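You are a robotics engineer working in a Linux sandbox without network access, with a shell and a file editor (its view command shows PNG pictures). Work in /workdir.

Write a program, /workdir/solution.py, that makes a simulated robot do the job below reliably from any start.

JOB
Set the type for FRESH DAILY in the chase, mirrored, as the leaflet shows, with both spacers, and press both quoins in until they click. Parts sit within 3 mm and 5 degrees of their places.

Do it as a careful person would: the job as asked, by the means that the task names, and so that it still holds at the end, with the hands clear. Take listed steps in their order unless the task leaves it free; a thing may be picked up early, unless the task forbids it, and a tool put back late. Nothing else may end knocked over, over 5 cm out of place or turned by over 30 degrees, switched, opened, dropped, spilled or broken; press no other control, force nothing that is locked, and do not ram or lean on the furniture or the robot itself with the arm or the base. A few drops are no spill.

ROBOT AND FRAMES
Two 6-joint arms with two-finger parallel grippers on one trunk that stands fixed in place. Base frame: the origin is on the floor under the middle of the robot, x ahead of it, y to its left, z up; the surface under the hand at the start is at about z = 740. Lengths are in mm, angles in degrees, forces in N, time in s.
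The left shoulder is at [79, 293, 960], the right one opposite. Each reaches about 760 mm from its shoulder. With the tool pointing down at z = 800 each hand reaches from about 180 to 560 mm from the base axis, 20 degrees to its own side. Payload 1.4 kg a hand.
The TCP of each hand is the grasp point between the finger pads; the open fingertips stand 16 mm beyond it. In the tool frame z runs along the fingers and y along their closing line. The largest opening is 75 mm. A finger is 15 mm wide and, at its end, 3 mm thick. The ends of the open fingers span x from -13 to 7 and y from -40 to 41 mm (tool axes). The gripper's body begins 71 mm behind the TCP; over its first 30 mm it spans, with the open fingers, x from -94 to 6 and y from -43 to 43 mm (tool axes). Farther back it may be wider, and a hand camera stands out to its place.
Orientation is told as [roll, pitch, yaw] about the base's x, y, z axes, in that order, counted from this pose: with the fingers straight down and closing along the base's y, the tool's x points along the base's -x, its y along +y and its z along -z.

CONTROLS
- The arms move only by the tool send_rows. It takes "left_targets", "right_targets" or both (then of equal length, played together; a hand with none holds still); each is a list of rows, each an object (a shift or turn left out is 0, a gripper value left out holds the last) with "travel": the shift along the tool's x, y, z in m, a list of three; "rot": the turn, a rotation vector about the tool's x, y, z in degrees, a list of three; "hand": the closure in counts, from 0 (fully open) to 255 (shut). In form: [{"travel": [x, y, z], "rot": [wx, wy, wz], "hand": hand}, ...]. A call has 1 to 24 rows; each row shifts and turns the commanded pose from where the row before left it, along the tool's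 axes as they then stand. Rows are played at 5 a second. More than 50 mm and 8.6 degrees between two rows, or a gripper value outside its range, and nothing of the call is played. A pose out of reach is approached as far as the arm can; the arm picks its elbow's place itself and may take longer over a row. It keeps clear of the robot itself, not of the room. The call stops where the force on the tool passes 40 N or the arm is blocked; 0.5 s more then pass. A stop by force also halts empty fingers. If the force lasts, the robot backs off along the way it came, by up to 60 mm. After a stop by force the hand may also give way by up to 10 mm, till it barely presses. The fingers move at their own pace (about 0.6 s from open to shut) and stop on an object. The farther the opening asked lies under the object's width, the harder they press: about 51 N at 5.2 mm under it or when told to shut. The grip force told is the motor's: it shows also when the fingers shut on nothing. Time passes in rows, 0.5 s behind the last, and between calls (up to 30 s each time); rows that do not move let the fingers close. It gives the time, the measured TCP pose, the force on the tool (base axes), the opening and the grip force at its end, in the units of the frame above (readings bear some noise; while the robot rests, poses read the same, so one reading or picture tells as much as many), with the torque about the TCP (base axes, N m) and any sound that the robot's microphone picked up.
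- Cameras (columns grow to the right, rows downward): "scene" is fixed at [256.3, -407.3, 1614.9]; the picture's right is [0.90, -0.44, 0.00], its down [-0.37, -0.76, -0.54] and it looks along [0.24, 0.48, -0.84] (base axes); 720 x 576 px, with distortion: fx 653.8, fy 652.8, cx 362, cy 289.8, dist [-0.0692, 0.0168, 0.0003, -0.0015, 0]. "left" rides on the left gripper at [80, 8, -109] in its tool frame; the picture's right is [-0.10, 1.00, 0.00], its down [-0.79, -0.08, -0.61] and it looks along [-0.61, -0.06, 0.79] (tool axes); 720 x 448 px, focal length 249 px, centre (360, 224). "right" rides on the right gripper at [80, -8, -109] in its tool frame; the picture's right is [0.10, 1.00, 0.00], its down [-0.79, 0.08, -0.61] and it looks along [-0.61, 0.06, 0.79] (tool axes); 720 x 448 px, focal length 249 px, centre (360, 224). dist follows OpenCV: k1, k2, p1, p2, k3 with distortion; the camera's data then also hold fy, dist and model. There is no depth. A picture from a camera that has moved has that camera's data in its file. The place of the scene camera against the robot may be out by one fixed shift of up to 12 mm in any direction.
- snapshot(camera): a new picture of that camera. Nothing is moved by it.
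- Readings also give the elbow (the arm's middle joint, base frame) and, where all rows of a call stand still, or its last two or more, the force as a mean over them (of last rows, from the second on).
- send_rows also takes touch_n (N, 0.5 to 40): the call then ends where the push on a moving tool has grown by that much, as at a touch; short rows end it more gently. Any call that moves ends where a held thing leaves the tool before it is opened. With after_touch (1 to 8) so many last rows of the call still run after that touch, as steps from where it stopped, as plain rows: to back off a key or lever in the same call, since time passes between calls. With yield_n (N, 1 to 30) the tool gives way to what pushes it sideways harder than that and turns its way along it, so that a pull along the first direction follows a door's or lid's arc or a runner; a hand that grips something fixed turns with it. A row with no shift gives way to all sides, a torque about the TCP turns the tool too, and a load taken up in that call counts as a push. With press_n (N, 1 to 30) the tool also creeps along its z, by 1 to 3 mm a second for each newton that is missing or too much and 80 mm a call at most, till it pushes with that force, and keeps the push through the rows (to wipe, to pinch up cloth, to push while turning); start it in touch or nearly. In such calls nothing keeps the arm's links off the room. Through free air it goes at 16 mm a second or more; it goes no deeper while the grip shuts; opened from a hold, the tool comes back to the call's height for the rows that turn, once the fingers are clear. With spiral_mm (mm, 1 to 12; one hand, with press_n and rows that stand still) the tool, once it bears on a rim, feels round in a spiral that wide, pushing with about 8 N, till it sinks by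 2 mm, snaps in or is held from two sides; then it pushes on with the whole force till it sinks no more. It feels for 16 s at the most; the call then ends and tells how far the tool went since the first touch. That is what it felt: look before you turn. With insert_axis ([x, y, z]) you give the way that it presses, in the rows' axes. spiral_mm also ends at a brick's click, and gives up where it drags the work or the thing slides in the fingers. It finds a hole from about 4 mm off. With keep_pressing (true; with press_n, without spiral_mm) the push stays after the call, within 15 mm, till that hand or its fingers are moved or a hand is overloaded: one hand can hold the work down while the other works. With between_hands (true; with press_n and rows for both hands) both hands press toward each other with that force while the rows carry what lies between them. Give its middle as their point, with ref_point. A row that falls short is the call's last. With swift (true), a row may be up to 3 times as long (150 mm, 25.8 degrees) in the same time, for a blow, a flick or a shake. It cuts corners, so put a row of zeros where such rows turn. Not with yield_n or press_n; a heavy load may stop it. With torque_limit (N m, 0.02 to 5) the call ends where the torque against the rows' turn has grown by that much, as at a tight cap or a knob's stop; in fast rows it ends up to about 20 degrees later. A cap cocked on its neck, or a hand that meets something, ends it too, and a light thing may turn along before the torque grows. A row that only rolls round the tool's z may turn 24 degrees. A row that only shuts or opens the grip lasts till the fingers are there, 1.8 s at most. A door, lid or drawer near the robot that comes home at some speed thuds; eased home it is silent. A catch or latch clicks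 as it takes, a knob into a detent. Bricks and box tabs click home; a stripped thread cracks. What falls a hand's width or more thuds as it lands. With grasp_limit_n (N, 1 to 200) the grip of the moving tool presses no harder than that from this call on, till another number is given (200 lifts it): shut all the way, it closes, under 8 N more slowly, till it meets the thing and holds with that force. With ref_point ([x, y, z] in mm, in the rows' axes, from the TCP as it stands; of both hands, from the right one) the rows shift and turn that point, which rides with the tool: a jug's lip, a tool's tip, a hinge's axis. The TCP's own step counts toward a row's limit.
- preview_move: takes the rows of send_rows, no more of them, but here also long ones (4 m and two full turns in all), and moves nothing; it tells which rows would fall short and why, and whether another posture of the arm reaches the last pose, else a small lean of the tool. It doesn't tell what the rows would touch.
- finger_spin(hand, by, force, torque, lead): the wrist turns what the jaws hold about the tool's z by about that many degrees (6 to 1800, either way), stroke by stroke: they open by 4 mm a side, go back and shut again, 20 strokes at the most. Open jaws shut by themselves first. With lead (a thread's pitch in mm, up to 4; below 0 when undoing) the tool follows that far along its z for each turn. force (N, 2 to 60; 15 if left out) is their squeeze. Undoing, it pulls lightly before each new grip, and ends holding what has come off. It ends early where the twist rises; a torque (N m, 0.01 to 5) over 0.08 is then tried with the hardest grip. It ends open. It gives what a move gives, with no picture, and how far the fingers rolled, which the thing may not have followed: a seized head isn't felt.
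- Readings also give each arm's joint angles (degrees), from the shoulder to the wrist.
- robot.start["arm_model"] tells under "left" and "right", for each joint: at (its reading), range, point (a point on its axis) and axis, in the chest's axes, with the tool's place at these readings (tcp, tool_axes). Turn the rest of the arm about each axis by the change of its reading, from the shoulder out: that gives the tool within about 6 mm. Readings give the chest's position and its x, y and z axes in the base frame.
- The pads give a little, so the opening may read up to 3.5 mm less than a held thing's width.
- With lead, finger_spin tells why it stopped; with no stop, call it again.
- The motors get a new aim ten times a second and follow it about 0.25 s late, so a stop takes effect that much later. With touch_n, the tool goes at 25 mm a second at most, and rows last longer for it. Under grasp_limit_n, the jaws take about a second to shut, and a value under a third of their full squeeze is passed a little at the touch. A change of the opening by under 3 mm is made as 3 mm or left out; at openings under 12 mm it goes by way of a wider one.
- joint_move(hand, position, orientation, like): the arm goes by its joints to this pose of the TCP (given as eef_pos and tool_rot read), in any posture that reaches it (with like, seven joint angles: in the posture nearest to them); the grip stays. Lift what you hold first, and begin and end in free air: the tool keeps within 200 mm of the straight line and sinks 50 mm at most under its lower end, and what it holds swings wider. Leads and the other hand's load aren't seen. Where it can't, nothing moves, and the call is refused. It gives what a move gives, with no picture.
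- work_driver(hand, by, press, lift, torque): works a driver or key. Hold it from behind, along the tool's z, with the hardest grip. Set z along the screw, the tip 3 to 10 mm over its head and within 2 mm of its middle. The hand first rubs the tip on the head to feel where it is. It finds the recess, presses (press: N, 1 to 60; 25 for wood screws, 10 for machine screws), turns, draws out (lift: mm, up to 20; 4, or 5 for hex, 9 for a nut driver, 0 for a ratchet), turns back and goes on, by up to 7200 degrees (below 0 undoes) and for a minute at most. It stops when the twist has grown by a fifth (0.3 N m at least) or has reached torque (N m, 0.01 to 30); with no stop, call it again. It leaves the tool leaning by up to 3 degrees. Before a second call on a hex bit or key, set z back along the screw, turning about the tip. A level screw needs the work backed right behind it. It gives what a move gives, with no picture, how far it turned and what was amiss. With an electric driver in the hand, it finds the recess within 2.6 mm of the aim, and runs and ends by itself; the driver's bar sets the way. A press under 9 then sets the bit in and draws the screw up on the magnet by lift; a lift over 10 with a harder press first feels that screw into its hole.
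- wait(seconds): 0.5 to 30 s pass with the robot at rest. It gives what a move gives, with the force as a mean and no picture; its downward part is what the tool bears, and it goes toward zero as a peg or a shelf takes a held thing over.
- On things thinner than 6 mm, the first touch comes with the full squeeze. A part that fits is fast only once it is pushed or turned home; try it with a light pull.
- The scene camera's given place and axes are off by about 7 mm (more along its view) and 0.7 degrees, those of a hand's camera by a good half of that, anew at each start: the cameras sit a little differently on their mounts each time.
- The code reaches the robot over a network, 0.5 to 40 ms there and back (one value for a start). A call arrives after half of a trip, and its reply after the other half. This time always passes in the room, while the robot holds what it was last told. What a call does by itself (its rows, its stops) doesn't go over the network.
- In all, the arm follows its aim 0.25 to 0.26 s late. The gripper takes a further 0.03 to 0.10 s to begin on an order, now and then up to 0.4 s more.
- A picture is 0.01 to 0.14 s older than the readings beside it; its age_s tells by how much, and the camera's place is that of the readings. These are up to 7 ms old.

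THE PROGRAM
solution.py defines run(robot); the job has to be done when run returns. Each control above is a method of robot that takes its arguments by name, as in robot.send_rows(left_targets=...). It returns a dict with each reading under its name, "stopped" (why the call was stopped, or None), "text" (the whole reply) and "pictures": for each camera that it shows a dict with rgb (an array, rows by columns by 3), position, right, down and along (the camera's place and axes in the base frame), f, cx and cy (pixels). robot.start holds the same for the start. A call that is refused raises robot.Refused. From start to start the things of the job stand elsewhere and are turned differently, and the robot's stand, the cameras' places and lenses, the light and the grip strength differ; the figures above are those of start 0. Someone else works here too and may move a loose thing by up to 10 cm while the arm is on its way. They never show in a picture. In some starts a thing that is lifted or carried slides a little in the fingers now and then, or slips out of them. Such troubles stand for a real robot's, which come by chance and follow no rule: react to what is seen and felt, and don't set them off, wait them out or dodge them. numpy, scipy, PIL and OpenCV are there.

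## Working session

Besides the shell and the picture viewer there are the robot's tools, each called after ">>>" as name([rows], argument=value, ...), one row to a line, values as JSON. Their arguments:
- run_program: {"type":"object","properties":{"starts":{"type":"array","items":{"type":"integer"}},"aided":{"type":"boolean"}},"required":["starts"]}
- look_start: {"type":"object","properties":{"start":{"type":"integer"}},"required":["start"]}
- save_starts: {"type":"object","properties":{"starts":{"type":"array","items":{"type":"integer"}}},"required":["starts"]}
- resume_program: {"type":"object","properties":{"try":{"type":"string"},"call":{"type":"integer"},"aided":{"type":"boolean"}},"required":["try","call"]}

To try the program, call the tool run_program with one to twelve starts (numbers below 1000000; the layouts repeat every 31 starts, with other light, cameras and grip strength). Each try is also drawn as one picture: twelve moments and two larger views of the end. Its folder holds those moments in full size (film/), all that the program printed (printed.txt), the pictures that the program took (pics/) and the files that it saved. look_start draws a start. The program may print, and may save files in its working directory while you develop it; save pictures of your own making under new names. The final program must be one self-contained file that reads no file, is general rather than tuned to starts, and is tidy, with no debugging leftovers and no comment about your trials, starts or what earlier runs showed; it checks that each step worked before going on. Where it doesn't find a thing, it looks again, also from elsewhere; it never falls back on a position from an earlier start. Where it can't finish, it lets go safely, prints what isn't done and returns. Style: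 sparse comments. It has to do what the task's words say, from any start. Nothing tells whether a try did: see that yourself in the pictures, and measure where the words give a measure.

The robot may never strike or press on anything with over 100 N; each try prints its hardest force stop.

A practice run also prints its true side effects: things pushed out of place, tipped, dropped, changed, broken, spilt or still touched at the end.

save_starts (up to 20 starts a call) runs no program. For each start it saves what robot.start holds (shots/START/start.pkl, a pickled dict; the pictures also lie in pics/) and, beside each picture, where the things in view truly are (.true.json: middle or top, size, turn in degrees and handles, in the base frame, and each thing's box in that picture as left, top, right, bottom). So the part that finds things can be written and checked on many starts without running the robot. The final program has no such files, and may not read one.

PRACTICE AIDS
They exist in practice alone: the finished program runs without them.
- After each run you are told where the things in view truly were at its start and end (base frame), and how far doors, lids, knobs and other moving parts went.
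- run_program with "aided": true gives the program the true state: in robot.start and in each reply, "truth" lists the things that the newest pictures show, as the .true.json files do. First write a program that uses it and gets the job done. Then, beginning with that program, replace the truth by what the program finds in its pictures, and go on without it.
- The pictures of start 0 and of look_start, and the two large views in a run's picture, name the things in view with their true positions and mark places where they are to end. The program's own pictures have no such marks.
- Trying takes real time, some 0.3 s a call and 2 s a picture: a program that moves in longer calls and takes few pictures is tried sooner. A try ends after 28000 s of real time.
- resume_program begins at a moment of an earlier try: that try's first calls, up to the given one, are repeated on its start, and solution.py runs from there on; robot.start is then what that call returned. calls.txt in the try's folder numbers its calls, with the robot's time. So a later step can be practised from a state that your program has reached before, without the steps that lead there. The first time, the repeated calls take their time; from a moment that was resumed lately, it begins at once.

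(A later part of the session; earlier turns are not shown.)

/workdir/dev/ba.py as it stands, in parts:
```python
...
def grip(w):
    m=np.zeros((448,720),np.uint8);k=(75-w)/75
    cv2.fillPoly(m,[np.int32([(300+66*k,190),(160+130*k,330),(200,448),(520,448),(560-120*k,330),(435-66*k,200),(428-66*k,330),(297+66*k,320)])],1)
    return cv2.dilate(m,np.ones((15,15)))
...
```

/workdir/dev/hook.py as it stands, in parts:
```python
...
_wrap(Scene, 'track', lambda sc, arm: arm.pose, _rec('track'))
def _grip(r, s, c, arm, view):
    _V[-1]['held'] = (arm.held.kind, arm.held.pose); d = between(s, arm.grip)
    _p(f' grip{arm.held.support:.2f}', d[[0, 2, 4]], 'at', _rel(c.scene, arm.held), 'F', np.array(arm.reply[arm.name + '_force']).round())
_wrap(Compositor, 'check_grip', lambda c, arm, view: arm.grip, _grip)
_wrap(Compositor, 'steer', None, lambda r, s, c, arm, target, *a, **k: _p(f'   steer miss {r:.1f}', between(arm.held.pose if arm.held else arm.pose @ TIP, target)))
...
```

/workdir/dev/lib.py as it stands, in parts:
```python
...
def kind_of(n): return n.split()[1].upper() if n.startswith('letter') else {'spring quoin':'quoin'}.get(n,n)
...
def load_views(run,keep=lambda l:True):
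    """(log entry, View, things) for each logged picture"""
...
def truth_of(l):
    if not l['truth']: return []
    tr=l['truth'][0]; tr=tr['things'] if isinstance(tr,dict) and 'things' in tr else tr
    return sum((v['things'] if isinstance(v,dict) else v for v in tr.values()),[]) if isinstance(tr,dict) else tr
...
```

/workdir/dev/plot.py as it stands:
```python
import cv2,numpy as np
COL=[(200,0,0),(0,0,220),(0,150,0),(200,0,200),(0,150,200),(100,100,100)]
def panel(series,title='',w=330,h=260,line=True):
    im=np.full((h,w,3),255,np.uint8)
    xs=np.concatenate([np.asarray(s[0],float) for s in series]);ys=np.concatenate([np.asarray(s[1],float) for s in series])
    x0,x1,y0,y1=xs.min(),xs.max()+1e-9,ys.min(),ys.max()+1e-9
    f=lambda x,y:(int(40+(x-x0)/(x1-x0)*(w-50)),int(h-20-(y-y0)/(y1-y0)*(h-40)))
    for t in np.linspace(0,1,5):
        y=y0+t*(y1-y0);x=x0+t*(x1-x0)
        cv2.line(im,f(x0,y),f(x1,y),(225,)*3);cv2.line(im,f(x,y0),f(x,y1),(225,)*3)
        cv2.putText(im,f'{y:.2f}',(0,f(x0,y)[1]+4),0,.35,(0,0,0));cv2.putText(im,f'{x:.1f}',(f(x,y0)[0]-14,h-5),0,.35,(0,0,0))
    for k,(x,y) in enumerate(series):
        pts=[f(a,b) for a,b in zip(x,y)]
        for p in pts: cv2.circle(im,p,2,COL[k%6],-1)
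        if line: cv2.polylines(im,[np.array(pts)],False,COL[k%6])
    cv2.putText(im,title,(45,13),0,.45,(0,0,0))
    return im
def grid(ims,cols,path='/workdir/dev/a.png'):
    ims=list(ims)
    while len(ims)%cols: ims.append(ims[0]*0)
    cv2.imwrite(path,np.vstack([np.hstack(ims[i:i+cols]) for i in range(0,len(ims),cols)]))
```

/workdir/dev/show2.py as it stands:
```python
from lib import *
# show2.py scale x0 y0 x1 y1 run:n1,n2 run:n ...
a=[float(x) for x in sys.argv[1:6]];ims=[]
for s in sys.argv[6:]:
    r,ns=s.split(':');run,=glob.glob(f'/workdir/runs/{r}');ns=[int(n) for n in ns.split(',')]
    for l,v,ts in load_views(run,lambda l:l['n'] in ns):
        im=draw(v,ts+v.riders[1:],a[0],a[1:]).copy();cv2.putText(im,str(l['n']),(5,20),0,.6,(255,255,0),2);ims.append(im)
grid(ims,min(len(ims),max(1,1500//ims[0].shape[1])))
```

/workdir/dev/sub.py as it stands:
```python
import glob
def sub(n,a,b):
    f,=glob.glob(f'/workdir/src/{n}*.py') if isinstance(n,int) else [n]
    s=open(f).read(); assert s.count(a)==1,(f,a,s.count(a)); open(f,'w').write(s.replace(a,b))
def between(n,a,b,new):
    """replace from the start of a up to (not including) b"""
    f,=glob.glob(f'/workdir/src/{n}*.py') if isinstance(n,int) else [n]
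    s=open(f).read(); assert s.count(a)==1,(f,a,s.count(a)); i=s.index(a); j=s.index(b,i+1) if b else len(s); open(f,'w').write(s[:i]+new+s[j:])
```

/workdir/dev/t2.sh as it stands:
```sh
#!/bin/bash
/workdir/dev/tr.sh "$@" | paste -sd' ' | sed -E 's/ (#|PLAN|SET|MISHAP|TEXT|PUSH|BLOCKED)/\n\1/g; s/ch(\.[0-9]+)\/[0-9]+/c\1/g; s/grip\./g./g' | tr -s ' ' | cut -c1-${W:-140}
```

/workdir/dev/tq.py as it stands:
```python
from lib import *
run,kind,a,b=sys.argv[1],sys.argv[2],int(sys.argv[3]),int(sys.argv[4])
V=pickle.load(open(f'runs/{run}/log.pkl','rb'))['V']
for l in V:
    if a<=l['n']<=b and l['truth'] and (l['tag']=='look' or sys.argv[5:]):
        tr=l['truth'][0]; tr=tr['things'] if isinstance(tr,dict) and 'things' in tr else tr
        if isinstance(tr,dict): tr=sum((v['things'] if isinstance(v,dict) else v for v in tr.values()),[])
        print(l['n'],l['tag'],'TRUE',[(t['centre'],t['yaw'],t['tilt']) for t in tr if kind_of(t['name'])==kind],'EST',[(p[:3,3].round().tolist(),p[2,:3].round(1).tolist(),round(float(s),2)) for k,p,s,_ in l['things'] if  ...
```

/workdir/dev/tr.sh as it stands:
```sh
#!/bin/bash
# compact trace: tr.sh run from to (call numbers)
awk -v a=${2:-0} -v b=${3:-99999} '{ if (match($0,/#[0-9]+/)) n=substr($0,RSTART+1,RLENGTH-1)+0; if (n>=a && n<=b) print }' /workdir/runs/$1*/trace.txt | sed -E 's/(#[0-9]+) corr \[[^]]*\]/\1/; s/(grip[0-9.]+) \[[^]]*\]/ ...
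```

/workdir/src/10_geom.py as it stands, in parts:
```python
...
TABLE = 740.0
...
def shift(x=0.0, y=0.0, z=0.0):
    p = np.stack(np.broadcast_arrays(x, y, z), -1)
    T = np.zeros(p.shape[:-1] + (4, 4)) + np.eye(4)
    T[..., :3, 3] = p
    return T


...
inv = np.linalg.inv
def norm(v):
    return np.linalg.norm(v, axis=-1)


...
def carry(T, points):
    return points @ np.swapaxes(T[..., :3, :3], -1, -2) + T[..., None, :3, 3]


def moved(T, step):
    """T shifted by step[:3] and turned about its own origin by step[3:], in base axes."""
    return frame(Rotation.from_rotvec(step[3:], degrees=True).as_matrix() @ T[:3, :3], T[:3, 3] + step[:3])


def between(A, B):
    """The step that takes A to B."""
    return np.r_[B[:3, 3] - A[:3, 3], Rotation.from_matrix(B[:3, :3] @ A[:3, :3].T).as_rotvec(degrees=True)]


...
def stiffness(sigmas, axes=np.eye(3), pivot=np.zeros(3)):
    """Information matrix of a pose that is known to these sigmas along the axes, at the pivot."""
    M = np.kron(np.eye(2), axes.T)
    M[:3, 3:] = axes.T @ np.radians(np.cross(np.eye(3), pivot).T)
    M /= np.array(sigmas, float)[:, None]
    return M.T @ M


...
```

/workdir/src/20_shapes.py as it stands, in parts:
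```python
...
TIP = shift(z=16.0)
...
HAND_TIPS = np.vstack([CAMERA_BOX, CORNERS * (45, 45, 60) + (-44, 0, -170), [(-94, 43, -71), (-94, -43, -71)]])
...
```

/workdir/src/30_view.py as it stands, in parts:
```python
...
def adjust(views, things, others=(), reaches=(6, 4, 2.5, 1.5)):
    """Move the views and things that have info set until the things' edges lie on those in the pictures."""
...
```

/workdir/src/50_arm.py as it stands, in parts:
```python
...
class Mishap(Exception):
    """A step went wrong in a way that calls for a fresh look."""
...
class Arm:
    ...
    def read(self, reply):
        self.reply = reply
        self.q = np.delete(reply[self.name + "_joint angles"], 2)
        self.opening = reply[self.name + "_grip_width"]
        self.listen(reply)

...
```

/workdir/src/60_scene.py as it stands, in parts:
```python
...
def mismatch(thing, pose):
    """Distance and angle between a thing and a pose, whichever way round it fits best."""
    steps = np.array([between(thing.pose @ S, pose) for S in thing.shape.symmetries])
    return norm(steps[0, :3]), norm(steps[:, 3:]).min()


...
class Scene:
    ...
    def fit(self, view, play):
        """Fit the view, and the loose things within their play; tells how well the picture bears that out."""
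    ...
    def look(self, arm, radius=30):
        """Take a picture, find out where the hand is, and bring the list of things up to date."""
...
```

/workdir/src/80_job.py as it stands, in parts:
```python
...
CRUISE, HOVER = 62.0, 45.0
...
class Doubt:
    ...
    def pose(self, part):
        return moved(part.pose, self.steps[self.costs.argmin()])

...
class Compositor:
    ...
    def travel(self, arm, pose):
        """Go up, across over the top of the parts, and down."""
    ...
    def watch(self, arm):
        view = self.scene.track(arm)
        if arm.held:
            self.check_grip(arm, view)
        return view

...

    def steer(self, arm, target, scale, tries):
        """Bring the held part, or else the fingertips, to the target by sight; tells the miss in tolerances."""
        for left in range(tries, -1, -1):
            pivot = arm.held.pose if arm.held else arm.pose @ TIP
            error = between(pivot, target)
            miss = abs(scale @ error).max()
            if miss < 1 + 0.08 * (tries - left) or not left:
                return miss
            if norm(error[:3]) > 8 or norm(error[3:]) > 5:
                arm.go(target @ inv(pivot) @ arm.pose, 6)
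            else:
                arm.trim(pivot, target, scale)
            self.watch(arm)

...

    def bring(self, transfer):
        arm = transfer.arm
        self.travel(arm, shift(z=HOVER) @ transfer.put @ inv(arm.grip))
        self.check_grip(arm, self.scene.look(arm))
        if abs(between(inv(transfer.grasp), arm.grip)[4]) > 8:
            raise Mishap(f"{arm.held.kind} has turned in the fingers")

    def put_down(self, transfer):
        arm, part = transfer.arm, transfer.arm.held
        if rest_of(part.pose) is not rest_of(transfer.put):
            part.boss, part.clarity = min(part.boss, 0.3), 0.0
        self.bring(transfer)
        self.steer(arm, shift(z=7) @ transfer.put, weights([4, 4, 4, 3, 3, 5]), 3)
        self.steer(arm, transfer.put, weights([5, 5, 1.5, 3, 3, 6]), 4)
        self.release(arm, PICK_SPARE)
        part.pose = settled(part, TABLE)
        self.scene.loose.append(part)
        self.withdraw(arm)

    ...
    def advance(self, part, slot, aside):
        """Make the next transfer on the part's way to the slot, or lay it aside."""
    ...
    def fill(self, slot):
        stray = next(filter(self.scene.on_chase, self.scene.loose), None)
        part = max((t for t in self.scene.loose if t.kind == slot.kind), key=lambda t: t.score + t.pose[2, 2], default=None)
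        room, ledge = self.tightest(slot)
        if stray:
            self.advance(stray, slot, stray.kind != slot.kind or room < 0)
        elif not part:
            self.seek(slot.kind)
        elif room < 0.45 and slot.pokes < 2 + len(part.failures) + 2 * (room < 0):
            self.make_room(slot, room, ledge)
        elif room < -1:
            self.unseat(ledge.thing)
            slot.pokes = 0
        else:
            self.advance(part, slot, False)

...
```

```bash
cd /workdir && cat > dev/gfit.py <<'E'
from lib import *
rows=[]
for run in sys.argv[2:]:
    prev=None
    V=pickle.load(open(run+'/log.pkl','rb'))['V']; before={}
    for a,b in zip(V,V[1:]):
        if a['held'] and b['held'] and a['held'][0]==b['held'][0] and b['n']-a['n']<7: before[b['n']]=a
    for l,v,things in load_views(run,lambda l:l['n'] in before):
        a=before[l['n']]; grip=inv(a['pose']@inv(a['mount']))@a['held'][1]; hand=v.riders[0].pose; part=v.riders[1]; fits=[]
        for play,reaches in ((0.6,(3,2,1.5)),(6,(14,9,6,4,2.5,1.5)),(3,(7,4,2.5,1.5))):
            part.pose=hand@grip
            part.info=stiffness([play,0.2,play,0.3,2*play,0.3],hand[:3,:3],(hand@TIP)[:3,3]-part.place)
            adjust([v],[part],things,reaches); fits.append((part.support,part.seen,between(grip,inv(hand)@part.pose),part.pose))
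            if fits[0][0]>0.6: break
        def tr(x):
            c=[t for t in truth_of(x) if kind_of(t['name'])==part.kind and norm(np.array(t['centre'])-x['held'][1][:3,3])<30]
            return c[0] if c else None
        rows.append(dict(run=run[5:],n=l['n'],kind=part.kind,fits=fits,t0=tr(a),t1=tr(l),p0=a['held'][1],pred=hand@grip))
pickle.dump(rows,open(sys.argv[1],'wb'))
E
timeout 560 python3 dev/gfit.py /tmp/g1.pkl runs/025_start* runs/023_start3 runs/023_start20 runs/023_start26 & timeout 560 python3 dev/gfit.py /tmp/g2.pkl runs/024_start* runs/022_start* runs/023_start11; wait
cat > dev/gfit2.py <<'E'
from lib import *
np.set_printoptions(precision=0)
R=pickle.load(open('/tmp/g1.pkl','rb'))+pickle.load(open('/tmp/g2.pkl','rb'))
print(len(R),sum(len(r['fits'])>1 for r in R))
for p,r in zip(R,R[1:]):
    f=r['fits']
    if len(f)>1 and f[1][0]-0.1>f[0][0] and r['t0'] and r['t1']:
        d=np.array(r['t1']['centre'])-r['t0']['centre']-(r['pred'][:3,3]-r['p0'][:3,3])
        print(r['run'],r['n'],r['kind'][:1],'prev%.2f'%p['fits'][0][0],' | '.join('%.2f/%.0f=%.0f %s'%(s,n,s*n,b[[0,2,4]] if i else '') for i,(s,n,b,_) in enumerate(f)),'true %.0f'%norm(d),r['t0']['tilt'],r['t1']['tilt'])
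E
python3 dev/gfit2.py | cut -c1-150
```

```text
4032 1280
025_start2 737 q prev0.63 0.56/44=25  | 0.72/45=32 [-2.  3. -3.] | 0.68/45=30 [-1.  1. -3.] true 1 1 1
025_start3 726 H prev0.55 0.48/98=47  | 0.60/66=40 [ 3. -4. 13.] | 0.47/93=44 [-2.  2.  2.] true 0 1 1
025_start3 728 H prev0.48 0.43/66=29  | 0.70/45=32 [-3.  4. -0.] | 0.67/45=30 [-2.  2.  0.] true 1 1 14
025_start3 855 H prev0.46 0.43/98=42  | 0.57/45=26 [ 1. -1. 21.] | 0.45/97=43 [ 0. -0.  1.] true 1 1 1
025_start3 857 H prev0.43 0.27/46=12  | 0.38/66=25 [ 0.  0. -7.] | 0.27/46=13 [ 0. -0.  1.] true 2 1 20
025_start3 861 H prev0.30 0.30/46=14  | 0.41/66=27 [ 0. -0. -7.] | 0.46/51=24 [-0.  0. -0.] true 1 20 20
025_start3 963 H prev0.55 0.42/95=40  | 0.56/47=26 [ 1. -1. 19.] | 0.46/97=44 [ 1. -1. -1.] true 1 0 0
025_start3 977 H prev0.49 0.30/49=14  | 0.51/66=34 [-1.  3. -7.] | 0.60/47=28 [ 1.  1. -4.] true 5 23 25
025_start3 979 H prev0.30 0.35/46=16  | 0.55/94=52 [  2.  -3. -15.] | 0.42/67=28 [ 1. -0. -2.] true 3 25 17
025_start3 1018 H prev0.54 0.44/96=42  | 0.58/45=26 [-2.  3. 11.] | 0.44/96=42 [ 0. -0. -0.] true 1 2 2
025_start3 1026 H prev0.40 0.42/66=28  | 0.59/55=32 [ 1. -2.  8.] | 0.37/56=21 [ 0. -1.  1.] true 4 13 13
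025_start3 1030 H prev0.41 0.39/48=19  | 0.62/67=42 [ 4. -5. -8.] | 0.49/67=33 [-0.  0. -7.] true 2 21 23
025_start3 1053 H prev0.40 0.42/67=28  | 0.56/48=27 [-1.  2.  8.] | 0.43/46=19 [-1.  1.  0.] true 5 11 11
025_start3 1055 H prev0.42 0.38/48=18  | 0.59/53=31 [-2.  2. -0.] | 0.55/54=29 [-1.  1. -1.] true 8 11 20
025_start3 1057 H prev0.38 0.39/48=19  | 0.62/91=56 [ -2.   2. -20.] | 0.49/66=33 [-1.  1. -8.] true 1 20 24
025_start3 1071 H prev0.51 0.47/95=45  | 0.61/97=59 [ 2. -3. -1.] | 0.60/98=59 [ 2. -2. -1.] true 1 2 2
025_start3 1087 H prev0.43 0.42/96=40  | 0.59/45=27 [-1.  2. 20.] | 0.43/94=41 [0. 0. 1.] true 1 2 2
025_start3 1224 H prev0.54 0.42/99=42  | 0.59/45=27 [ 1. -2. 20.] | 0.48/96=46 [ 0. -1.  2.] true 1 2 1
025_start3 1228 H prev0.36 0.37/46=17  | 0.54/45=24 [-1.  1.  3.] | 0.61/50=31 [-0.  0.  3.] true 1 19 21
025_start3 1230 H prev0.37 0.36/50=18  | 0.65/50=33 [3. 1. 1.] | 0.50/54=27 [ 2. -0.  5.] true 3 21 24
025_start3 1232 H prev0.36 0.40/50=20  | 0.61/52=32 [1. 0. 4.] | 0.63/52=33 [1. 0. 4.] true 1 24 26
025_start3 1244 H prev0.54 0.41/50=21  | 0.60/54=32 [ 2. -0.  5.] | 0.60/54=32 [ 2. -0.  5.] true 5 30 27
025_start3 1250 H prev0.55 0.36/57=21  | 0.50/45=22 [ -5.  -1. -17.] | 0.37/56=20 [-0. -0. -0.] true 3 30 30
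025_start3 1975 q prev0.56 0.57/43=25  | 0.68/44=30 [-2.  1. -3.] | 0.66/44=29 [-1.  0. -2.] true 1 4 3
025_start4 691 q prev0.70 0.53/45=24  | 0.80/40=32 [ -7.   3. -18.] | 0.51/40=20 [-1.  1. -0.] true 1 13 14
025_start4 693 q prev0.53 0.53/45=24  | 0.80/40=32 [ -7.   3. -18.] | 0.50/40=20 [-1.  1. -0.] true 1 14 13
025_start4 697 q prev0.53 0.59/62=36  | 0.81/46=38 [-1.  3.  2.] | 0.79/46=37 [-1.  2.  2.] true 2 13 14
025_start4 1159 q prev0.55 0.40/51=21  | 0.56/51=28 [-2.  1. -3.] | 0.54/51=27 [-1.  1. -3.] true 1 0 2
025_start5 582 L prev0.55 0.43/115=49  | 0.54/107=57 [ 5. -1. 11.] | 0.43/115=50 [-0.  0. -0.] true 1 1 1
025_start7 775 q prev0.58 0.56/47=26  | 0.67/46=31 [-2.  3. -1.] | 0.59/46=27 [-1.  1. -0.] true 1 1 1
025_start8 152 l prev0.63 0.59/114=67  | 0.73/114=83 [-8. -1.  1.] | 0.60/114=68 [-0. -0. -1.] true 1 1 1
025_start8 823 q prev0.70 0.58/64=37  | 0.94/40=37 [-1.  1.  0.] | 0.59/64=38 [-0.  1.  0.] true 1 13 13
025_start8 825 q prev0.58 0.58/64=37  | 0.93/40=37 [-0.  1.  1.] | 0.58/64=37 [-0.  0.  0.] true 1 13 15
025_start8 827 q prev0.58 0.60/64=38  | 0.94/40=38 [-0.  1.  1.] | 0.60/63=38 [0. 0. 1.] true 1 15 16
025_start8 829 q prev0.60 0.60/63=38  | 0.95/40=38 [ 0. -1. -0.] | 0.60/63=38 [ 0. -0.  0.] true 0 16 18
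023_start3 260 F prev0.61 0.51/87=44  | 0.65/84=54 [-1. -0.  2.] | 0.65/83=55 [-1. -0.  2.] true 0 1 1
023_start3 314 F prev0.50 0.51/87=45  | 0.63/69=44 [-2. -2. 11.] | 0.52/87=45 [-0. -0. -1.] true 1 2 2
023_start3 347 F prev0.38 0.42/50=21  | 0.64/41=26 [0. 1. 7.] | 0.60/41=25 [-1.  0.  3.] true 2 12 13
023_start3 353 F prev0.46 0.38/41=16  | 0.52/74=38 [-1. -1. -9.] | 0.54/71=38 [-1. -1. -8.] true 1 13 14
023_start3 360 F prev0.48 0.41/72=30  | 0.58/88=51 [ 2.  1. -9.] | 0.42/60=25 [-0. -1.  3.] true 1 15 16
023_start3 475 F prev0.53 0.50/87=43  | 0.60/41=25 [-2. -2. 13.] | 0.47/86=40 [0. 0. 1.] true 1 0 1
023_start3 505 F prev0.44 0.43/41=18  | 0.56/41=23 [-0. -0.  3.] | 0.54/41=22 [-0. -0.  2.] true 14 17 17
023_start3 527 F prev0.53 0.44/41=18  | 0.56/74=41 [ 1.  0. -6.] | 0.56/74=41 [ 1.  0. -6.] true 1 14 14
023_start3 545 F prev0.52 0.50/71=35  | 0.64/41=26 [-1. -1.  5.] | 0.64/41=26 [-1. -0.  5.] true 1 13 13
023_start3 554 F prev0.55 0.41/41=17  | 0.54/74=40 [ 1.  1. -5.] | 0.50/60=30 [ 0.  1. -2.] true 1 13 14
023_start3 604 F prev0.54 0.46/41=19  | 0.60/41=25 [0. 0. 6.] | 0.57/41=24 [-0. -0.  2.] true 1 15 14
023_start3 608 F prev0.46 0.38/41=16  | 0.59/85=50 [  3.  -1. -16.] | 0.48/41=20 [-1. -0. -6.] true 13 14 14
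023_start3 610 F prev0.38 0.40/41=17  | 0.57/85=49 [  1.   1. -16.] | 0.50/60=30 [-1. -0. -5.] true 0 14 17
023_start3 787 S prev0.58 0.55/108=59  | 0.65/108=70 [ 3. -4.  1.] | 0.64/108=69 [ 2. -3.  0.] true 1 2 2
023_start3 1517 q prev0.67 0.59/36=21  | 0.75/38=29 [-2.  1. -3.] | 0.74/38=28 [-2.  0. -3.] true 2 0 2
023_start20 154 F prev0.70 0.57/82=47  | 0.74/63=46 [ 2.  0. 10.] | 0.60/80=48 [ 1. -1.  2.] true 1 1 0
023_start20 682 L prev0.62 0.52/97=51  | 0.66/94=62 [0. 0. 5.] | 0.64/94=60 [0. 0. 4.] true 1 2 2
023_start20 811 q prev0.47 0.47/39=18  | 0.58/43=25 [-3.  0. -5.] | 0.57/43=25 [-2. -0. -5.] true 0 1 0
023_start20 843 q prev0.42 0.41/43=17  | 0.52/40=21 [ 2. -1.  5.] | 0.52/40=21 [1. 0. 3.] true 1 1 1
023_start26 819 Y prev0.61 0.58/87=50  | 0.76/56=42 [ 0.  0. -1.] | 0.62/87=54 [ 0. -0. -1.] true 6 1 1
023_start26 843 Y prev0.59 0.57/100=57  | 0.70/56=39 [-0.  0.  5.] | 0.69/56=39 [-0.  0.  4.] true 3 0 1
023_start26 1020 q prev0.72 0.50/13=7  | 0.62/13=8 [ 1. -3. -1.] | 0.54/13=7 [ 0. -1. -0.] true 0 13 13
023_start26 1063 q prev0.64 0.53/46=24  | 0.65/46=30 [-2.  2. -4.] | 0.62/46=29 [-1.  1. -3.] true 1 2 2
024_start1 712 q prev0.57 0.58/14=8  | 0.75/35=26 [-2.  1.  5.] | 0.63/14=9 [-0. -0.  2.] true 2 11 11
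024_start1 872 q prev0.65 0.53/46=24  | 0.65/46=30 [-3.  3. -4.] | 0.56/46=26 [-0.  1. -0.] true 1 1 2
024_start22 412 I prev0.66 0.57/95=54  | 0.68/96=65 [-0.  2.  4.] | 0.68/95=65 [-0.  1.  3.] true 0 0 0
024_start22 414 I prev0.57 0.58/96=55  | 0.70/94=66 [-1. -0. -5.] | 0.71/94=66 [-1. -0. -4.] true 1 0 2
024_start22 705 q prev0.57 0.60/46=27  | 0.70/45=32 [-2.  2. -2.] | 0.65/45=29 [-1.  1. -1.] true 1 1 1
024_start28 422 D prev0.58 0.40/91=36  | 0.69/77=53 [4. 1. 3.] | 0.64/92=58 [ 2.  1. -1.] true 2 2 2
024_start28 818 q prev0.59 0.38/54=21  | 0.48/54=26 [-2.  3. -1.] | 0.45/54=24 [-1.  2. -0.] true 1 90 90
024_start28 859 q prev0.50 0.39/13=5  | 0.53/13=7 [ 3. -1. -1.] | 0.26/13=3 [ 1.  0. -1.] true 2 15 15
024_start3 594 E prev0.46 0.48/101=48  | 0.66/79=52 [ 3. -1.  7.] | 0.48/101=48 [-0. -0.  0.] true 1 1 1
024_start3 960 L prev0.67 0.59/98=57  | 0.69/97=67 [ 2. -4.  2.] | 0.68/97=66 [ 2. -2.  1.] true 1 0 0
022_start0 916 q prev0.76 0.26/13=3  | 0.46/13=6 [ 0. -2. -0.] | 0.46/13=6 [-0. -1.  0.] true 5 77 78
022_start18 674 q prev0.65 0.51/13=7  | 0.71/14=10 [-0. -1.  7.] | 0.51/13=7 [ 0. -0.  0.] true 1 12 12
022_start18 773 q prev0.73 0.44/13=6  | 0.60/14=8 [-2.  2.  3.] | 0.42/13=6 [-0.  0. -0.] true 1 13 12
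022_start18 806 q prev0.61 0.57/50=29  | 0.68/49=34 [-1.  0. -4.] | 0.68/50=34 [-1. -0. -3.] true 1 1 3
```

```bash
cd /workdir && cat > dev/gfit3.py <<'E'
from lib import *
np.set_printoptions(precision=0)
n_all=0
for run in sys.argv[1:]:
    T=open(run+'/trace.txt').read(); D={}
    for m in re.finditer(r'#(\d+) look[^\n]*\n grip[\d.]+ \[([^\]]*)\]',T): D[int(m[1])]=np.array(m[2].split(),float)
    for l,v,things in load_views(run,lambda l:l['n'] in D):
        d=D[l['n']]; hand=v.riders[0].pose; part=v.riders[1]; grip=moved(inv(hand)@part.pose,-np.array([d[0],0,d[1],0,d[2],0])); fits=[]; n_all+=1
        for play,reaches in ((0.6,(3,2,1.5)),(6,(14,9,6,4,2.5,1.5))):
            part.pose=hand@grip
            part.info=stiffness([play,0.2,play,0.3,2*play,0.3],hand[:3,:3],(hand@TIP)[:3,3]-part.place)
            adjust([v],[part],things,reaches); fits.append((part.support,part.seen,between(grip,inv(hand)@part.pose),np.degrees(np.arccos(abs(part.pose[2,2]).clip(0,1)))))
        c=[t for t in truth_of(l) if kind_of(t['name'])==part.kind and norm(np.array(t['centre'])-part.place)<40]
        if fits[0][0]<0.6 and fits[1][0]-0.1>fits[0][0] or fits[0][0]<0.35:
            print(run[5:],l['n'],part.kind[0],' | '.join('%.2f/%.0f=%.0f %s t%.0f'%(s,n,s*n,b[[0,2,4]],t) for s,n,b,t in fits),'true',c and c[0]['tilt'])
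print(n_all)
E
timeout 560 python3 dev/gfit3.py runs/025_start* runs/023_start3 runs/023_start20 runs/023_start26 > /tmp/a.txt & timeout 560 python3 dev/gfit3.py runs/024_start* runs/022_start* runs/023_start11 > /tmp/b.txt; wait; cat /tmp/a.txt /tmp/b.txt
```

```text
025_start3 1845 q 0.39/46=18 [-0.  0. -0.] t12 | 0.59/63=37 [-2.  3. -6.] t18 true 12
025_start3 1909 q 0.48/46=22 [-0. -0.  0.] t12 | 0.95/40=38 [-2.  1. -7.] t19 true 12
025_start4 46 s 0.52/119=61 [-0. -0. -1.] t1 | 0.63/118=74 [-2.  0. -1.] t1 true 0
025_start4 373 D 0.25/145=36 [ 0.  0. -0.] t0 | 0.75/145=109 [1. 5. 0.] t1 true 0
025_start4 655 q 0.43/50=21 [ 0. -0. -0.] t89 | 0.61/50=31 [-1.  3.  2.] t89 true 88
025_start4 687 q 0.29/46=13 [ 0.  0. -0.] t13 | 0.51/45=23 [-4. 10. 12.] t1 true 13
025_start4 693 q 0.53/45=24 [-0.  0.  0.] t1 | 0.80/40=32 [ -7.   3. -18.] t18 true 13
025_start4 724 q 0.37/47=17 [-0. -0. -0.] t12 | 0.72/47=34 [-3.  3. -2.] t14 true 12
025_start4 1114 q 0.40/51=20 [0. 0. 0.] t0 | 0.63/52=33 [-2. -3. 19.] t19 true 21
025_start5 655 q 0.43/47=20 [ 0.  0. -1.] t13 | 0.68/65=44 [-4.  4. -8.] t20 true 12
025_start5 684 q 0.45/52=23 [-0. -0.  1.] t90 | 0.70/51=35 [-3.  1. -6.] t84 true 90
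025_start5 742 q 0.46/46=21 [-0. -0.  0.] t0 | 0.74/47=34 [-1.  2.  5.] t5 true 1
025_start7 617 q 0.57/54=31 [-0. -0.  0.] t90 | 0.70/54=38 [ 5. -7.  4.] t90 true 90
025_start7 650 q 0.50/47=23 [-0. -0.  0.] t12 | 0.62/64=40 [-2.  1. -6.] t18 true 13
025_start8 707 Y 0.20/90=18 [ 0.  0. -0.] t1 | 0.58/86=50 [ 4. -2.  6.] t7 true 2
025_start8 819 q 0.32/46=15 [-0. -0.  0.] t12 | 0.93/40=37 [-5.  3. -9.] t21 true 13
025_start8 825 q 0.59/64=38 [-0. -0.  0.] t24 | 0.94/40=37 [-0.  0.  0.] t24 true 15
025_start8 920 q 0.50/46=23 [ 0.  0. -0.] t12 | 0.94/40=38 [-2.  1. -8.] t20 true 11
023_start3 610 F 0.40/41=16 [-0. -0.  0.] t0 | 0.57/85=49 [  1.   1. -16.] t17 true 17
023_start3 732 E 0.42/101=42 [0. 0. 0.] t1 | 0.73/50=37 [ 3. -1.  9.] t9 true 1
023_start3 1151 A 0.37/109=40 [-0. -0.  0.] t1 | 0.56/107=60 [-2.  1.  2.] t3 true 1
023_start3 1265 L 0.57/98=56 [-0. -0. -0.] t1 | 0.68/98=66 [ 1. -3.  1.] t2 true 1
023_start3 1426 q 0.48/46=23 [-0.  0. -0.] t12 | 0.60/64=38 [-1.  1. -6.] t18 true 12
023_start3 1489 q 0.55/37=20 [ 0.  0. -0.] t0 | 0.65/39=25 [-2.  2. -4.] t3 true 2
023_start3 1517 q 0.59/36=21 [-0. -0.  0.] t0 | 0.75/38=28 [-2.  1. -3.] t3 true 2
023_start3 1607 q 0.45/46=21 [-0. -0.  0.] t12 | 0.59/64=38 [-2.  1. -7.] t19 true 12
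023_start20 580 I 0.58/83=48 [-0. -0. -0.] t1 | 0.74/72=53 [ 1. -4.  1.] t1 true 1
023_start20 753 q 0.33/50=17 [ 0.  0. -0.] t90 | 0.42/49=21 [-2.  3. -1.] t90 true 90
023_start20 784 q 0.31/47=15 [-0. -0.  0.] t13 | 0.50/64=32 [-5.  4. -8.] t21 true 13
023_start20 964 q 0.33/47=15 [ 0.  0. -0.] t13 | 0.52/64=33 [-3.  2. -8.] t21 true 13
023_start26 789 Y 0.32/100=32 [0. 0. 0.] t0 | 0.72/100=72 [ 3. -1.  2.] t2 true 3
023_start26 917 q 0.20/13=3 [ 0. -0.  0.] t14 | 0.51/13=7 [ 1.  0. -1.] t13 true 13
023_start26 986 q 0.38/47=18 [ 0.  0. -0.] t13 | 0.57/65=37 [-3.  1. -9.] t22 true 13
023_start26 1102 q 0.48/46=22 [ 0.  0. -0.] t0 | 0.60/46=28 [-1.  1. -3.] t2 true 2
212
024_start1 708 q 0.48/13=6 [ 0.  0. -0.] t13 | 0.61/14=8 [-1.  3.  1.] t15 true 13
024_start25 762 q 0.59/49=29 [ 0.  0. -1.] t0 | 0.72/49=35 [-2.  3. -4.] t3 true 0
024_start25 903 q 0.48/46=22 [ 0.  0. -0.] t12 | 0.97/40=39 [-2.  1. -6.] t17 true 12
024_start28 420 D 0.25/110=27 [ 0.  0. -0.] t2 | 0.47/91=43 [ 2.  2. 13.] t14 true 2
024_start28 538 I 0.57/96=55 [ 0. -0.  0.] t1 | 0.68/96=65 [ 1. -0.  3.] t3 true 4
024_start28 698 q 0.47/50=24 [ 0.  0. -0.] t89 | 0.71/50=36 [ 4. -4.  2.] t89 true 90
024_start28 816 q 0.22/54=12 [-0. -0.  0.] t90 | 0.36/54=19 [ -4.  -1. -12.] t90 true 90
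024_start28 857 q 0.33/13=4 [-0. -0.  0.] t13 | 0.40/13=5 [ 0. -1. -1.] t12 true 15
024_start6 49 s 0.59/106=63 [0. 1. 1.] t2 | 0.70/108=75 [ 1.  1. -0.] t1 true 1
024_start6 651 L 0.45/86=39 [-0. -0.  0.] t1 | 0.56/84=47 [-1.  1.  0.] t1 true 1
024_start6 784 q 0.34/46=16 [ 0.  0. -0.] t13 | 0.55/64=36 [-4.  3. -9.] t21 true 13
024_start6 955 q 0.40/48=20 [-0.  0.  0.] t89 | 0.78/52=40 [ -6.   1. -20.] t71 true 76
024_start6 1015 q 0.52/46=24 [-0. -0.  0.] t0 | 0.94/40=37 [1. 2. 8.] t8 true 0
022_start0 358 S 0.41/104=43 [ 0.  0. -0.] t1 | 0.60/88=53 [-0.  2.  6.] t6 true 1
022_start0 803 q 0.35/47=16 [ 0.  0. -0.] t13 | 0.51/65=33 [-3.  2. -8.] t21 true 13
022_start0 890 q 0.34/47=16 [ 0.  0. -0.] t13 | 0.56/65=36 [-3.  3. -8.] t21 true 13
022_start0 914 q 0.23/13=3 [-0. -0.  0.] t13 | 0.36/36=13 [-2. -3.  2.] t15 true 77
022_start29 839 q 0.42/47=19 [ 0.  0. -1.] t13 | 0.54/65=36 [-2.  2. -7.] t20 true 12
022_start29 872 q 0.31/52=16 [0. 0. 0.] t88 | 0.52/51=26 [-5.  7. -5.] t87 true 91
023_start11 661 L 0.37/116=42 [-0. -0. -0.] t0 | 0.56/115=64 [-6.  2.  1.] t1 true 1
023_start11 885 q 0.35/13=5 [-0. -0.  0.] t13 | 0.40/13=5 [-1.  0.  0.] t13 true 13
023_start11 908 q 0.21/46=10 [ 0. -0. -0.] t1 | 0.67/47=31 [-1. -0.  6.] t5 true 1
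023_start11 960 q 0.30/47=14 [ 0.  0. -0.] t13 | 0.53/65=35 [ -8.   8. -11.] t24 true 13
208
```

```bash
cd /workdir && cat > dev/gfit3.py <<'E'
from lib import *
rows=[]
for run in sys.argv[2:]:
    T=open(run+'/trace.txt').read(); D={}
    for m in re.finditer(r'#(\d+) look[^\n]*\n grip[\d.]+ \[([^\]]*)\]',T): D[int(m[1])]=np.array(m[2].split(),float)
    for l,v,things in load_views(run,lambda l:l['n'] in D):
        d=D[l['n']]; hand=v.riders[0].pose; part=v.riders[1]; grip=moved(inv(hand)@part.pose,-np.array([d[0],0,d[1],0,d[2],0])); fits=[]
        for play,tw,reaches in ((0.6,1.2,(3,2,1.5)),(3,1,(14,9,6,4,2.5,1.5)),(6,12,(14,9,6,4,2.5,1.5))):
            part.pose=hand@grip
            part.info=stiffness([play,0.2,play,0.3,tw,0.3],hand[:3,:3],(hand@TIP)[:3,3]-part.place)
            adjust([v],[part],things,reaches); fits.append((part.support,part.seen,between(grip,inv(hand)@part.pose),np.degrees(np.arccos(abs(part.pose[2,2]).clip(0,1)))))
        c=[t for t in truth_of(l) if kind_of(t['name'])==part.kind and norm(np.array(t['centre'])-part.place)<40]
        rows.append((run[5:],l['n'],part.kind[0],fits,c and c[0]['tilt']))
pickle.dump(rows,open(sys.argv[1],'wb'))
E
timeout 560 python3 dev/gfit3.py /tmp/h1.pkl runs/025_start* runs/023_start3 runs/023_start20 runs/023_start26 & timeout 560 python3 dev/gfit3.py /tmp/h2.pkl runs/024_start* runs/022_start* runs/023_start11; wait
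cat > dev/gfit4.py <<'E'
from lib import *
np.set_printoptions(precision=0)
R=pickle.load(open('/tmp/h1.pkl','rb'))+pickle.load(open('/tmp/h2.pkl','rb'))
for run,n,k,f,t in R:
    h=[s*m for s,m,*_ in f]
    if f[0][0]<0.6 and (h[2]>1.25*max(h[:2]) or h[1]>1.15*h[0] and k!='q'):
        print(run,n,k,' | '.join('%.2f/%.0f=%.0f %s t%.0f'%(s,m,s*m,b[[0,2]] if i else '',a) for i,(s,m,b,a) in enumerate(f)),'true',t)
E
python3 dev/gfit4.py
```

```text
025_start3 1065 H 0.50/94=47  t0 | 0.58/96=55 [ 2. -2.] t0 | 0.58/97=57 [ 2. -2.] t1 true 2
025_start3 1329 H 0.49/66=32  t0 | 0.49/65=32 [-0.  0.] t0 | 0.48/84=40 [1. 1.] t6 true 14
025_start3 1845 q 0.39/46=18  t12 | 0.56/46=26 [-1.  3.] t12 | 0.59/63=37 [-2.  3.] t18 true 12
025_start3 1909 q 0.48/46=22  t12 | 0.58/46=27 [-1.  2.] t12 | 0.95/40=38 [-2.  1.] t19 true 12
025_start4 46 s 0.52/119=61  t1 | 0.61/118=72 [-2.  0.] t0 | 0.63/118=74 [-2.  0.] t1 true 0
025_start4 373 D 0.25/145=36  t0 | 0.74/145=108 [1. 5.] t1 | 0.75/145=109 [1. 5.] t1 true 0
025_start4 687 q 0.29/46=13  t13 | 0.29/46=14 [0. 0.] t13 | 0.51/45=23 [-4. 10.] t1 true 13
025_start4 693 q 0.53/45=24  t1 | 0.57/45=26 [-1.  1.] t1 | 0.80/40=32 [-7.  3.] t18 true 13
025_start4 1114 q 0.40/51=20  t0 | 0.41/51=21 [ 1. -0.] t0 | 0.63/52=33 [-2. -3.] t19 true 21
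025_start5 655 q 0.43/47=20  t13 | 0.57/47=26 [-3.  4.] t12 | 0.68/65=44 [-4.  4.] t20 true 12
025_start5 684 q 0.45/52=23  t90 | 0.53/51=27 [-2.  1.] t90 | 0.70/51=35 [-3.  1.] t84 true 90
025_start7 650 q 0.50/47=23  t12 | 0.63/47=29 [-1.  2.] t12 | 0.62/64=40 [-2.  1.] t18 true 13
025_start8 707 Y 0.20/90=18  t1 | 0.44/90=40 [ 2. -0.] t1 | 0.58/86=50 [ 4. -2.] t7 true 2
025_start8 819 q 0.32/46=15  t12 | 0.46/46=21 [-2.  3.] t13 | 0.93/40=37 [-5.  3.] t21 true 13
025_start8 920 q 0.50/46=23  t12 | 0.55/46=26 [-1.  1.] t12 | 0.94/40=38 [-2.  1.] t20 true 11
023_start3 610 F 0.40/41=16  t0 | 0.40/41=17 [-0. -0.] t0 | 0.57/85=49 [1. 1.] t17 true 17
023_start3 1151 A 0.37/109=40  t1 | 0.55/109=60 [-3.  3.] t1 | 0.56/107=60 [-2.  1.] t3 true 1
023_start3 1426 q 0.48/46=23  t12 | 0.59/47=28 [-0.  2.] t12 | 0.60/64=38 [-1.  1.] t18 true 12
023_start3 1489 q 0.55/37=20  t0 | 0.55/37=20 [0. 0.] t0 | 0.65/39=25 [-2.  2.] t3 true 2
023_start3 1517 q 0.59/36=21  t0 | 0.59/37=22 [-1.  0.] t0 | 0.75/38=28 [-2.  1.] t3 true 2
023_start3 1607 q 0.45/46=21  t12 | 0.55/46=26 [-1.  2.] t12 | 0.59/64=38 [-2.  1.] t19 true 12
023_start20 784 q 0.31/47=15  t13 | 0.37/46=17 [-2.  3.] t13 | 0.50/64=32 [-5.  4.] t21 true 13
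023_start20 964 q 0.33/47=15  t13 | 0.42/46=19 [-1.  3.] t13 | 0.52/64=33 [-3.  2.] t21 true 13
023_start26 789 Y 0.32/100=32  t0 | 0.66/100=66 [ 2. -0.] t1 | 0.72/100=72 [ 3. -1.] t2 true 3
023_start26 986 q 0.38/47=18  t13 | 0.50/47=23 [-1.  2.] t13 | 0.57/65=37 [-3.  1.] t22 true 13
023_start26 1102 q 0.48/46=22  t0 | 0.47/46=22 [0. 0.] t0 | 0.60/46=28 [-1.  1.] t2 true 2
024_start1 708 q 0.48/13=6  t13 | 0.51/13=7 [-0.  0.] t13 | 0.61/14=8 [-1.  3.] t15 true 13
024_start28 420 D 0.25/110=27  t2 | 0.60/112=67 [4. 3.] t2 | 0.47/91=43 [2. 2.] t14 true 2
024_start28 698 q 0.47/50=24  t89 | 0.55/50=27 [ 2. -2.] t89 | 0.71/50=36 [ 4. -4.] t89 true 90
024_start28 816 q 0.22/54=12  t90 | 0.26/54=14 [-1.  1.] t90 | 0.36/54=19 [-4. -1.] t90 true 90
024_start6 49 s 0.59/106=63  t2 | 0.69/108=75 [1. 1.] t1 | 0.70/108=75 [1. 1.] t1 true 1
024_start6 651 L 0.45/86=39  t1 | 0.58/85=49 [-1.  0.] t1 | 0.56/84=47 [-1.  1.] t1 true 1
024_start6 784 q 0.34/46=16  t13 | 0.46/46=21 [-3.  3.] t13 | 0.55/64=36 [-4.  3.] t21 true 13
024_start6 955 q 0.40/48=20  t89 | 0.44/49=21 [1. 1.] t89 | 0.78/52=40 [-6.  1.] t71 true 76
024_start6 1015 q 0.52/46=24  t0 | 0.63/46=29 [-1.  2.] t0 | 0.94/40=37 [1. 2.] t8 true 0
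022_start0 358 S 0.41/104=43  t1 | 0.48/103=49 [-0.  2.] t1 | 0.60/88=53 [-0.  2.] t6 true 1
022_start0 803 q 0.35/47=16  t13 | 0.41/47=19 [-1.  2.] t13 | 0.51/65=33 [-3.  2.] t21 true 13
022_start0 890 q 0.34/47=16  t13 | 0.48/46=22 [-2.  3.] t13 | 0.56/65=36 [-3.  3.] t21 true 13
022_start0 914 q 0.23/13=3  t13 | 0.48/14=7 [-5. -3.] t13 | 0.36/36=13 [-2. -3.] t15 true 77
022_start0 942 q 0.42/13=6  t14 | 0.44/13=6 [-0.  0.] t14 | 0.52/14=7 [-0.  2.] t14 true 14
022_start29 839 q 0.42/47=19  t13 | 0.48/47=22 [-1.  2.] t13 | 0.54/65=36 [-2.  2.] t20 true 12
022_start29 872 q 0.31/52=16  t88 | 0.31/51=16 [-0.  0.] t88 | 0.52/51=26 [-5.  7.] t87 true 91
023_start11 661 L 0.37/116=42  t0 | 0.54/115=62 [-5.  2.] t0 | 0.56/115=64 [-6.  2.] t1 true 1
023_start11 960 q 0.30/47=14  t13 | 0.34/47=16 [-0.  0.] t13 | 0.53/65=35 [-8.  8.] t24 true 13
```

```bash
cd /workdir && python3 - <<'E'
import sys
sys.path.insert(0,'dev')
from sub import *
between(80,'''            self.check_grip(arm, view)
        return view''','''    def steer(self''','''            self.check_grip(arm, view, np.clip(0.7 * arm.held.support, 0.3, 0.5))
        return view

    def check_grip(self, arm, view, enough):
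        """Measure how the part sits between the fingers; with too little support, see whether it has slid or turned."""
        part, fits = arm.held, []
        if arm.opening < 6:
            raise Mishap(f"{part.kind} slipped out of the fingers")
        for play, twist, handicap in ((0.6, 1.2, 1.0), (3, 1, 1.15), (6, 12, 1.55)):
            part.pose = arm.pose @ arm.grip
            part.info = stiffness([play, 0.2, play, 0.3, twist, 0.3], arm.pose[:3, :3], (arm.pose @ TIP)[:3, 3] - part.place)
            adjust([view], [part], self.scene.things, (14, 9, 6, 4, 2.5, 1.5) if fits else (3, 2, 1.5))
            mirage = part.kind == "quoin" and len(fits) == 2 and mismatch(part, arm.pose @ arm.grip)[1] < 13
            fits.append((0 if mirage else part.support * part.seen / handicap, part.support, part.pose))
            if part.support > enough:
                break
        _, part.support, pose = max(fits, key=lambda fit: fit[0])
        if part.support > 0.3:
            arm.grip = inv(arm.pose) @ pose
        part.pose = arm.pose @ arm.grip

''')
between(80,'''    def bring(self, transfer):''','''    def put_down(self''','''    def bring(self, transfer):
        arm = transfer.arm
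        self.travel(arm, shift(z=HOVER) @ transfer.put @ inv(arm.grip))
        self.check_grip(arm, self.scene.look(arm), 0.6)
        lowest = carry(transfer.put @ inv(arm.grip), HAND_TIPS)[:, 2].min()
        if abs(between(inv(transfer.grasp), arm.grip)[4]) > 9 or lowest < TABLE + 6:
            raise Mishap(f"{arm.held.kind} has shifted in the fingers")

''')
E
grep -n "check_grip" src/*.py dev/hook.py | cut -c1-120; sed -i 's/def _grip(r, s, c, arm, view):/def _grip(r, s, c, arm, *a):/; s/lambda c, arm, view: arm.grip/lambda c, arm, *a: arm.grip/' dev/hook.py
python3 dev/tq.py 025_start4 quoin 884 893 | cut -c1-220; python3 dev/show2.py 4 280 90 440 220 025_start4:889,892
```

```text
src/80_job.py:177:            self.check_grip(arm, view, np.clip(0.7 * arm.held.support, 0.3, 0.5))
src/80_job.py:180:    def check_grip(self, arm, view, enough):
src/80_job.py:246:        self.check_grip(arm, self.scene.look(arm), 0.6)
dev/hook.py:36:_wrap(Compositor, 'check_grip', lambda c, arm, view: arm.grip, _grip)
886 look TRUE [([513.0, -48.0, 760.0], 90.0, 0), ([461.0, -48.0, 765.0], 89.0, 21)] EST [([513.0, -55.0, 760.0], [-0.0, -0.0, 1.0], 0.81)]
889 look TRUE [([513.0, -48.0, 760.0], 90.0, 0), ([461.0, -48.0, 765.0], 89.0, 21)] EST [([513.0, -55.0, 760.0], [-0.0, -0.0, 1.0], 0.9), ([462.0, -53.0, 759.0], [-0.0, -0.0, -1.0], 0.65)]
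892 look TRUE [([513.0, -48.0, 760.0], 90.0, 0), ([461.0, -48.0, 765.0], 89.0, 21)] EST [([513.0, -55.0, 760.0], [-0.0, -0.0, 1.0], 0.5)]
```

View /workdir/dev/a.png

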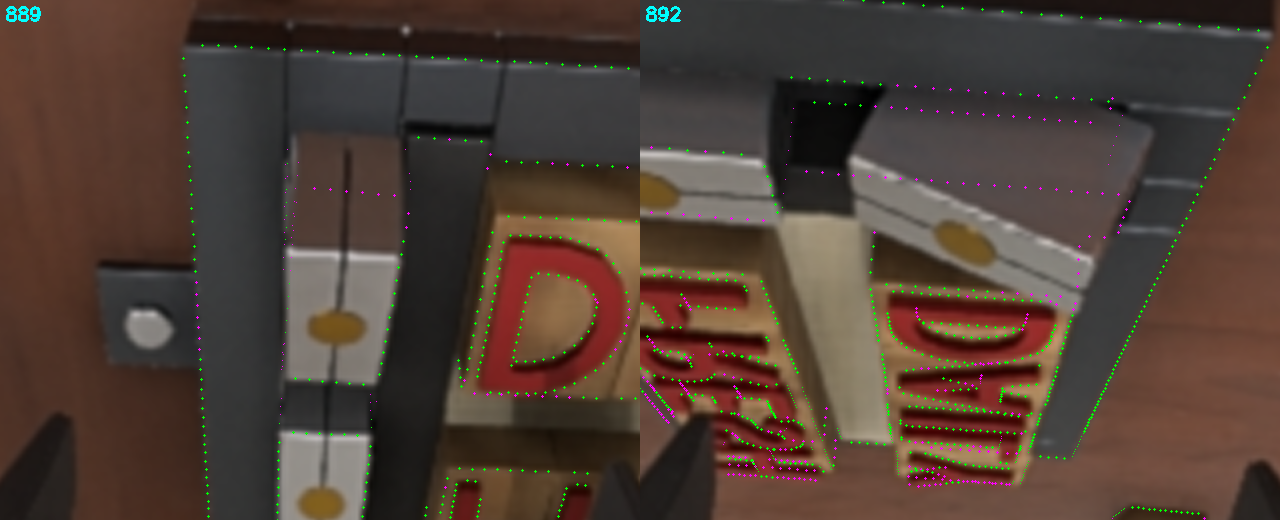

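```bash
cd /workdir && python3 - <<'E'
import sys
sys.path.insert(0,'dev')
from sub import *
sub(80,'self.advance(stray, slot, stray.kind != slot.kind or room < 0)','self.advance(stray, slot, stray.kind != slot.kind or stray.kind == "quoin" or room < 0)')
E
W=110 dev/t2.sh 025_start3 1935 2000 | sed -E 's/ jog.*//; s/ steer.*//' | paste -sd' ' | cut -c1-2400; python3 dev/tq.py 025_start3 quoin 1935 2000 1 | sed -E 's/ track TRUE//; s/EST.*//; s/\(\[613[^)]*\)//; s/\.0//g; s/[][(),]//g' | paste -sd'|'
```

```text
 #1937 look right t=2108 corr [-.2 .5 .8 .3 -.1 .2] c9 n 2 g.64 at [-25.4 -70.4 40.8 .1 .2 0]  #1939 c.91 g.62 at [-25 -70.2 17.9 .1 .3 0] #1941 c.89 g.62 at [-25.1 -70.3 16.7 .2 .3 0] #1943 c.90 g.61 at [-23.5 -69.6 17.1 .3 0 0] #1945 c.91 g.61 at [-25.6 -70.5 9.2 0 .6 -.1] #1947 c.94 g.69 at [-20.9 -69.1 10.5 .1 -.5 .4] #1949 c.94 g.57 at [-22.3 -69.8 5.9 -.1 0 .5] #1951 c.95 g.65 at [-23.6 -70 1.8 -.1 -.1 .1] PUSH [0 0 -7.] read [-1.1 -.3 8.8] moved [-2.6 -.6 -4.3 -.1 .6 .2]  #1954 c.92 g.70 at [-24 -70.3 -.9 -.1 -.4 0] #1960 c.93 g.64 at [-17.6 -69.7 6 .1 -1.8 0] #1962 c.93 g.52 at [-20.4 -69.9 3.4 .2 -1.3 .1] PUSH [0 0 -7.] read [-4.2 -3.1 9] moved [-5.7 -1 -6.9 0 1.1 .3]  #1965 c.88 g.67 at [-23.8 -70.5 -1.4 .2 -1.2 .2] #1971 c.93 g.61 at [-16.2 -69.2 9.2 .5 -3.1 0] #1973 c.93 g.65 at [-15.3 -69.1 5.5 .5 -3.2 0] #1975 c.93 g.68 at [-12.4 -69.1 5.2 .4 -5.8 0]  #1977 c.89 g.72 at [-11.5 -68.9 6.4 -.4 -.9 0] #1979 c.90 g.63 at [-15.8 -69 .7 -.4 .2 0] PUSH [0 0 -7.] read [-3.2 -1.9 9.2] moved [-4 -.4 -3.9 -.3 .8 .2]  #1982 c.95 g.73 at [-17.3 -69.9 -1.5 -.6 .7 .1] #1987 c.94 g.73 at [-17.8 -70 1.4 -.5 .9 .1] PUSH [0 0 -7.] read [.8 .2 9.1] moved [-1.9 -.2 -4.1 .1 .4 .1]  #1990 c.94 g.72 at [-17.7 -69.9 -1.4 -.4 .1 .1] #1996 c.94 g.61 at [-16 -69 2 -.3 -.1 .1]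 #1998 c.93 g.74 at [-20.3 -70.2 1.3 -.5 .7 0] PUSH [0 0 -7.] read [-7.2 -3.9 8] moved [-4 .2 -5.2 -.1 .9 .3]
1937 look TRUE 562 -98 802 90 0  |1939 563 -98 779 89 0  |1941 562 -98 778 89 0  |1943 564 -98 778 89 0  |1945 562 -99 771 89 1  |1947 566 -97 772 90 0  |1949 565 -98 767 90 0  |1951 564 -98 763 90 0  |1954 563 -98 760 90 1  |1960 569 -98 768 89 2  |1962 566 -98 765 89 1  |1965 563 -98 760 90 1  |1971 571 -97 771 89 4  |1973 572 -97 767 89 4  |1975 572 -97 768 89 3  |1977 573 -97 769 89 2  |1979 569 -97 763 89 3  |1982 568 -98 761 89 3  |1987 567 -98 764 89 3  |1990 567 -98 761 89 2  |1996 569 -97 765 89 2  |1998 565 -98 764 89 3  
```

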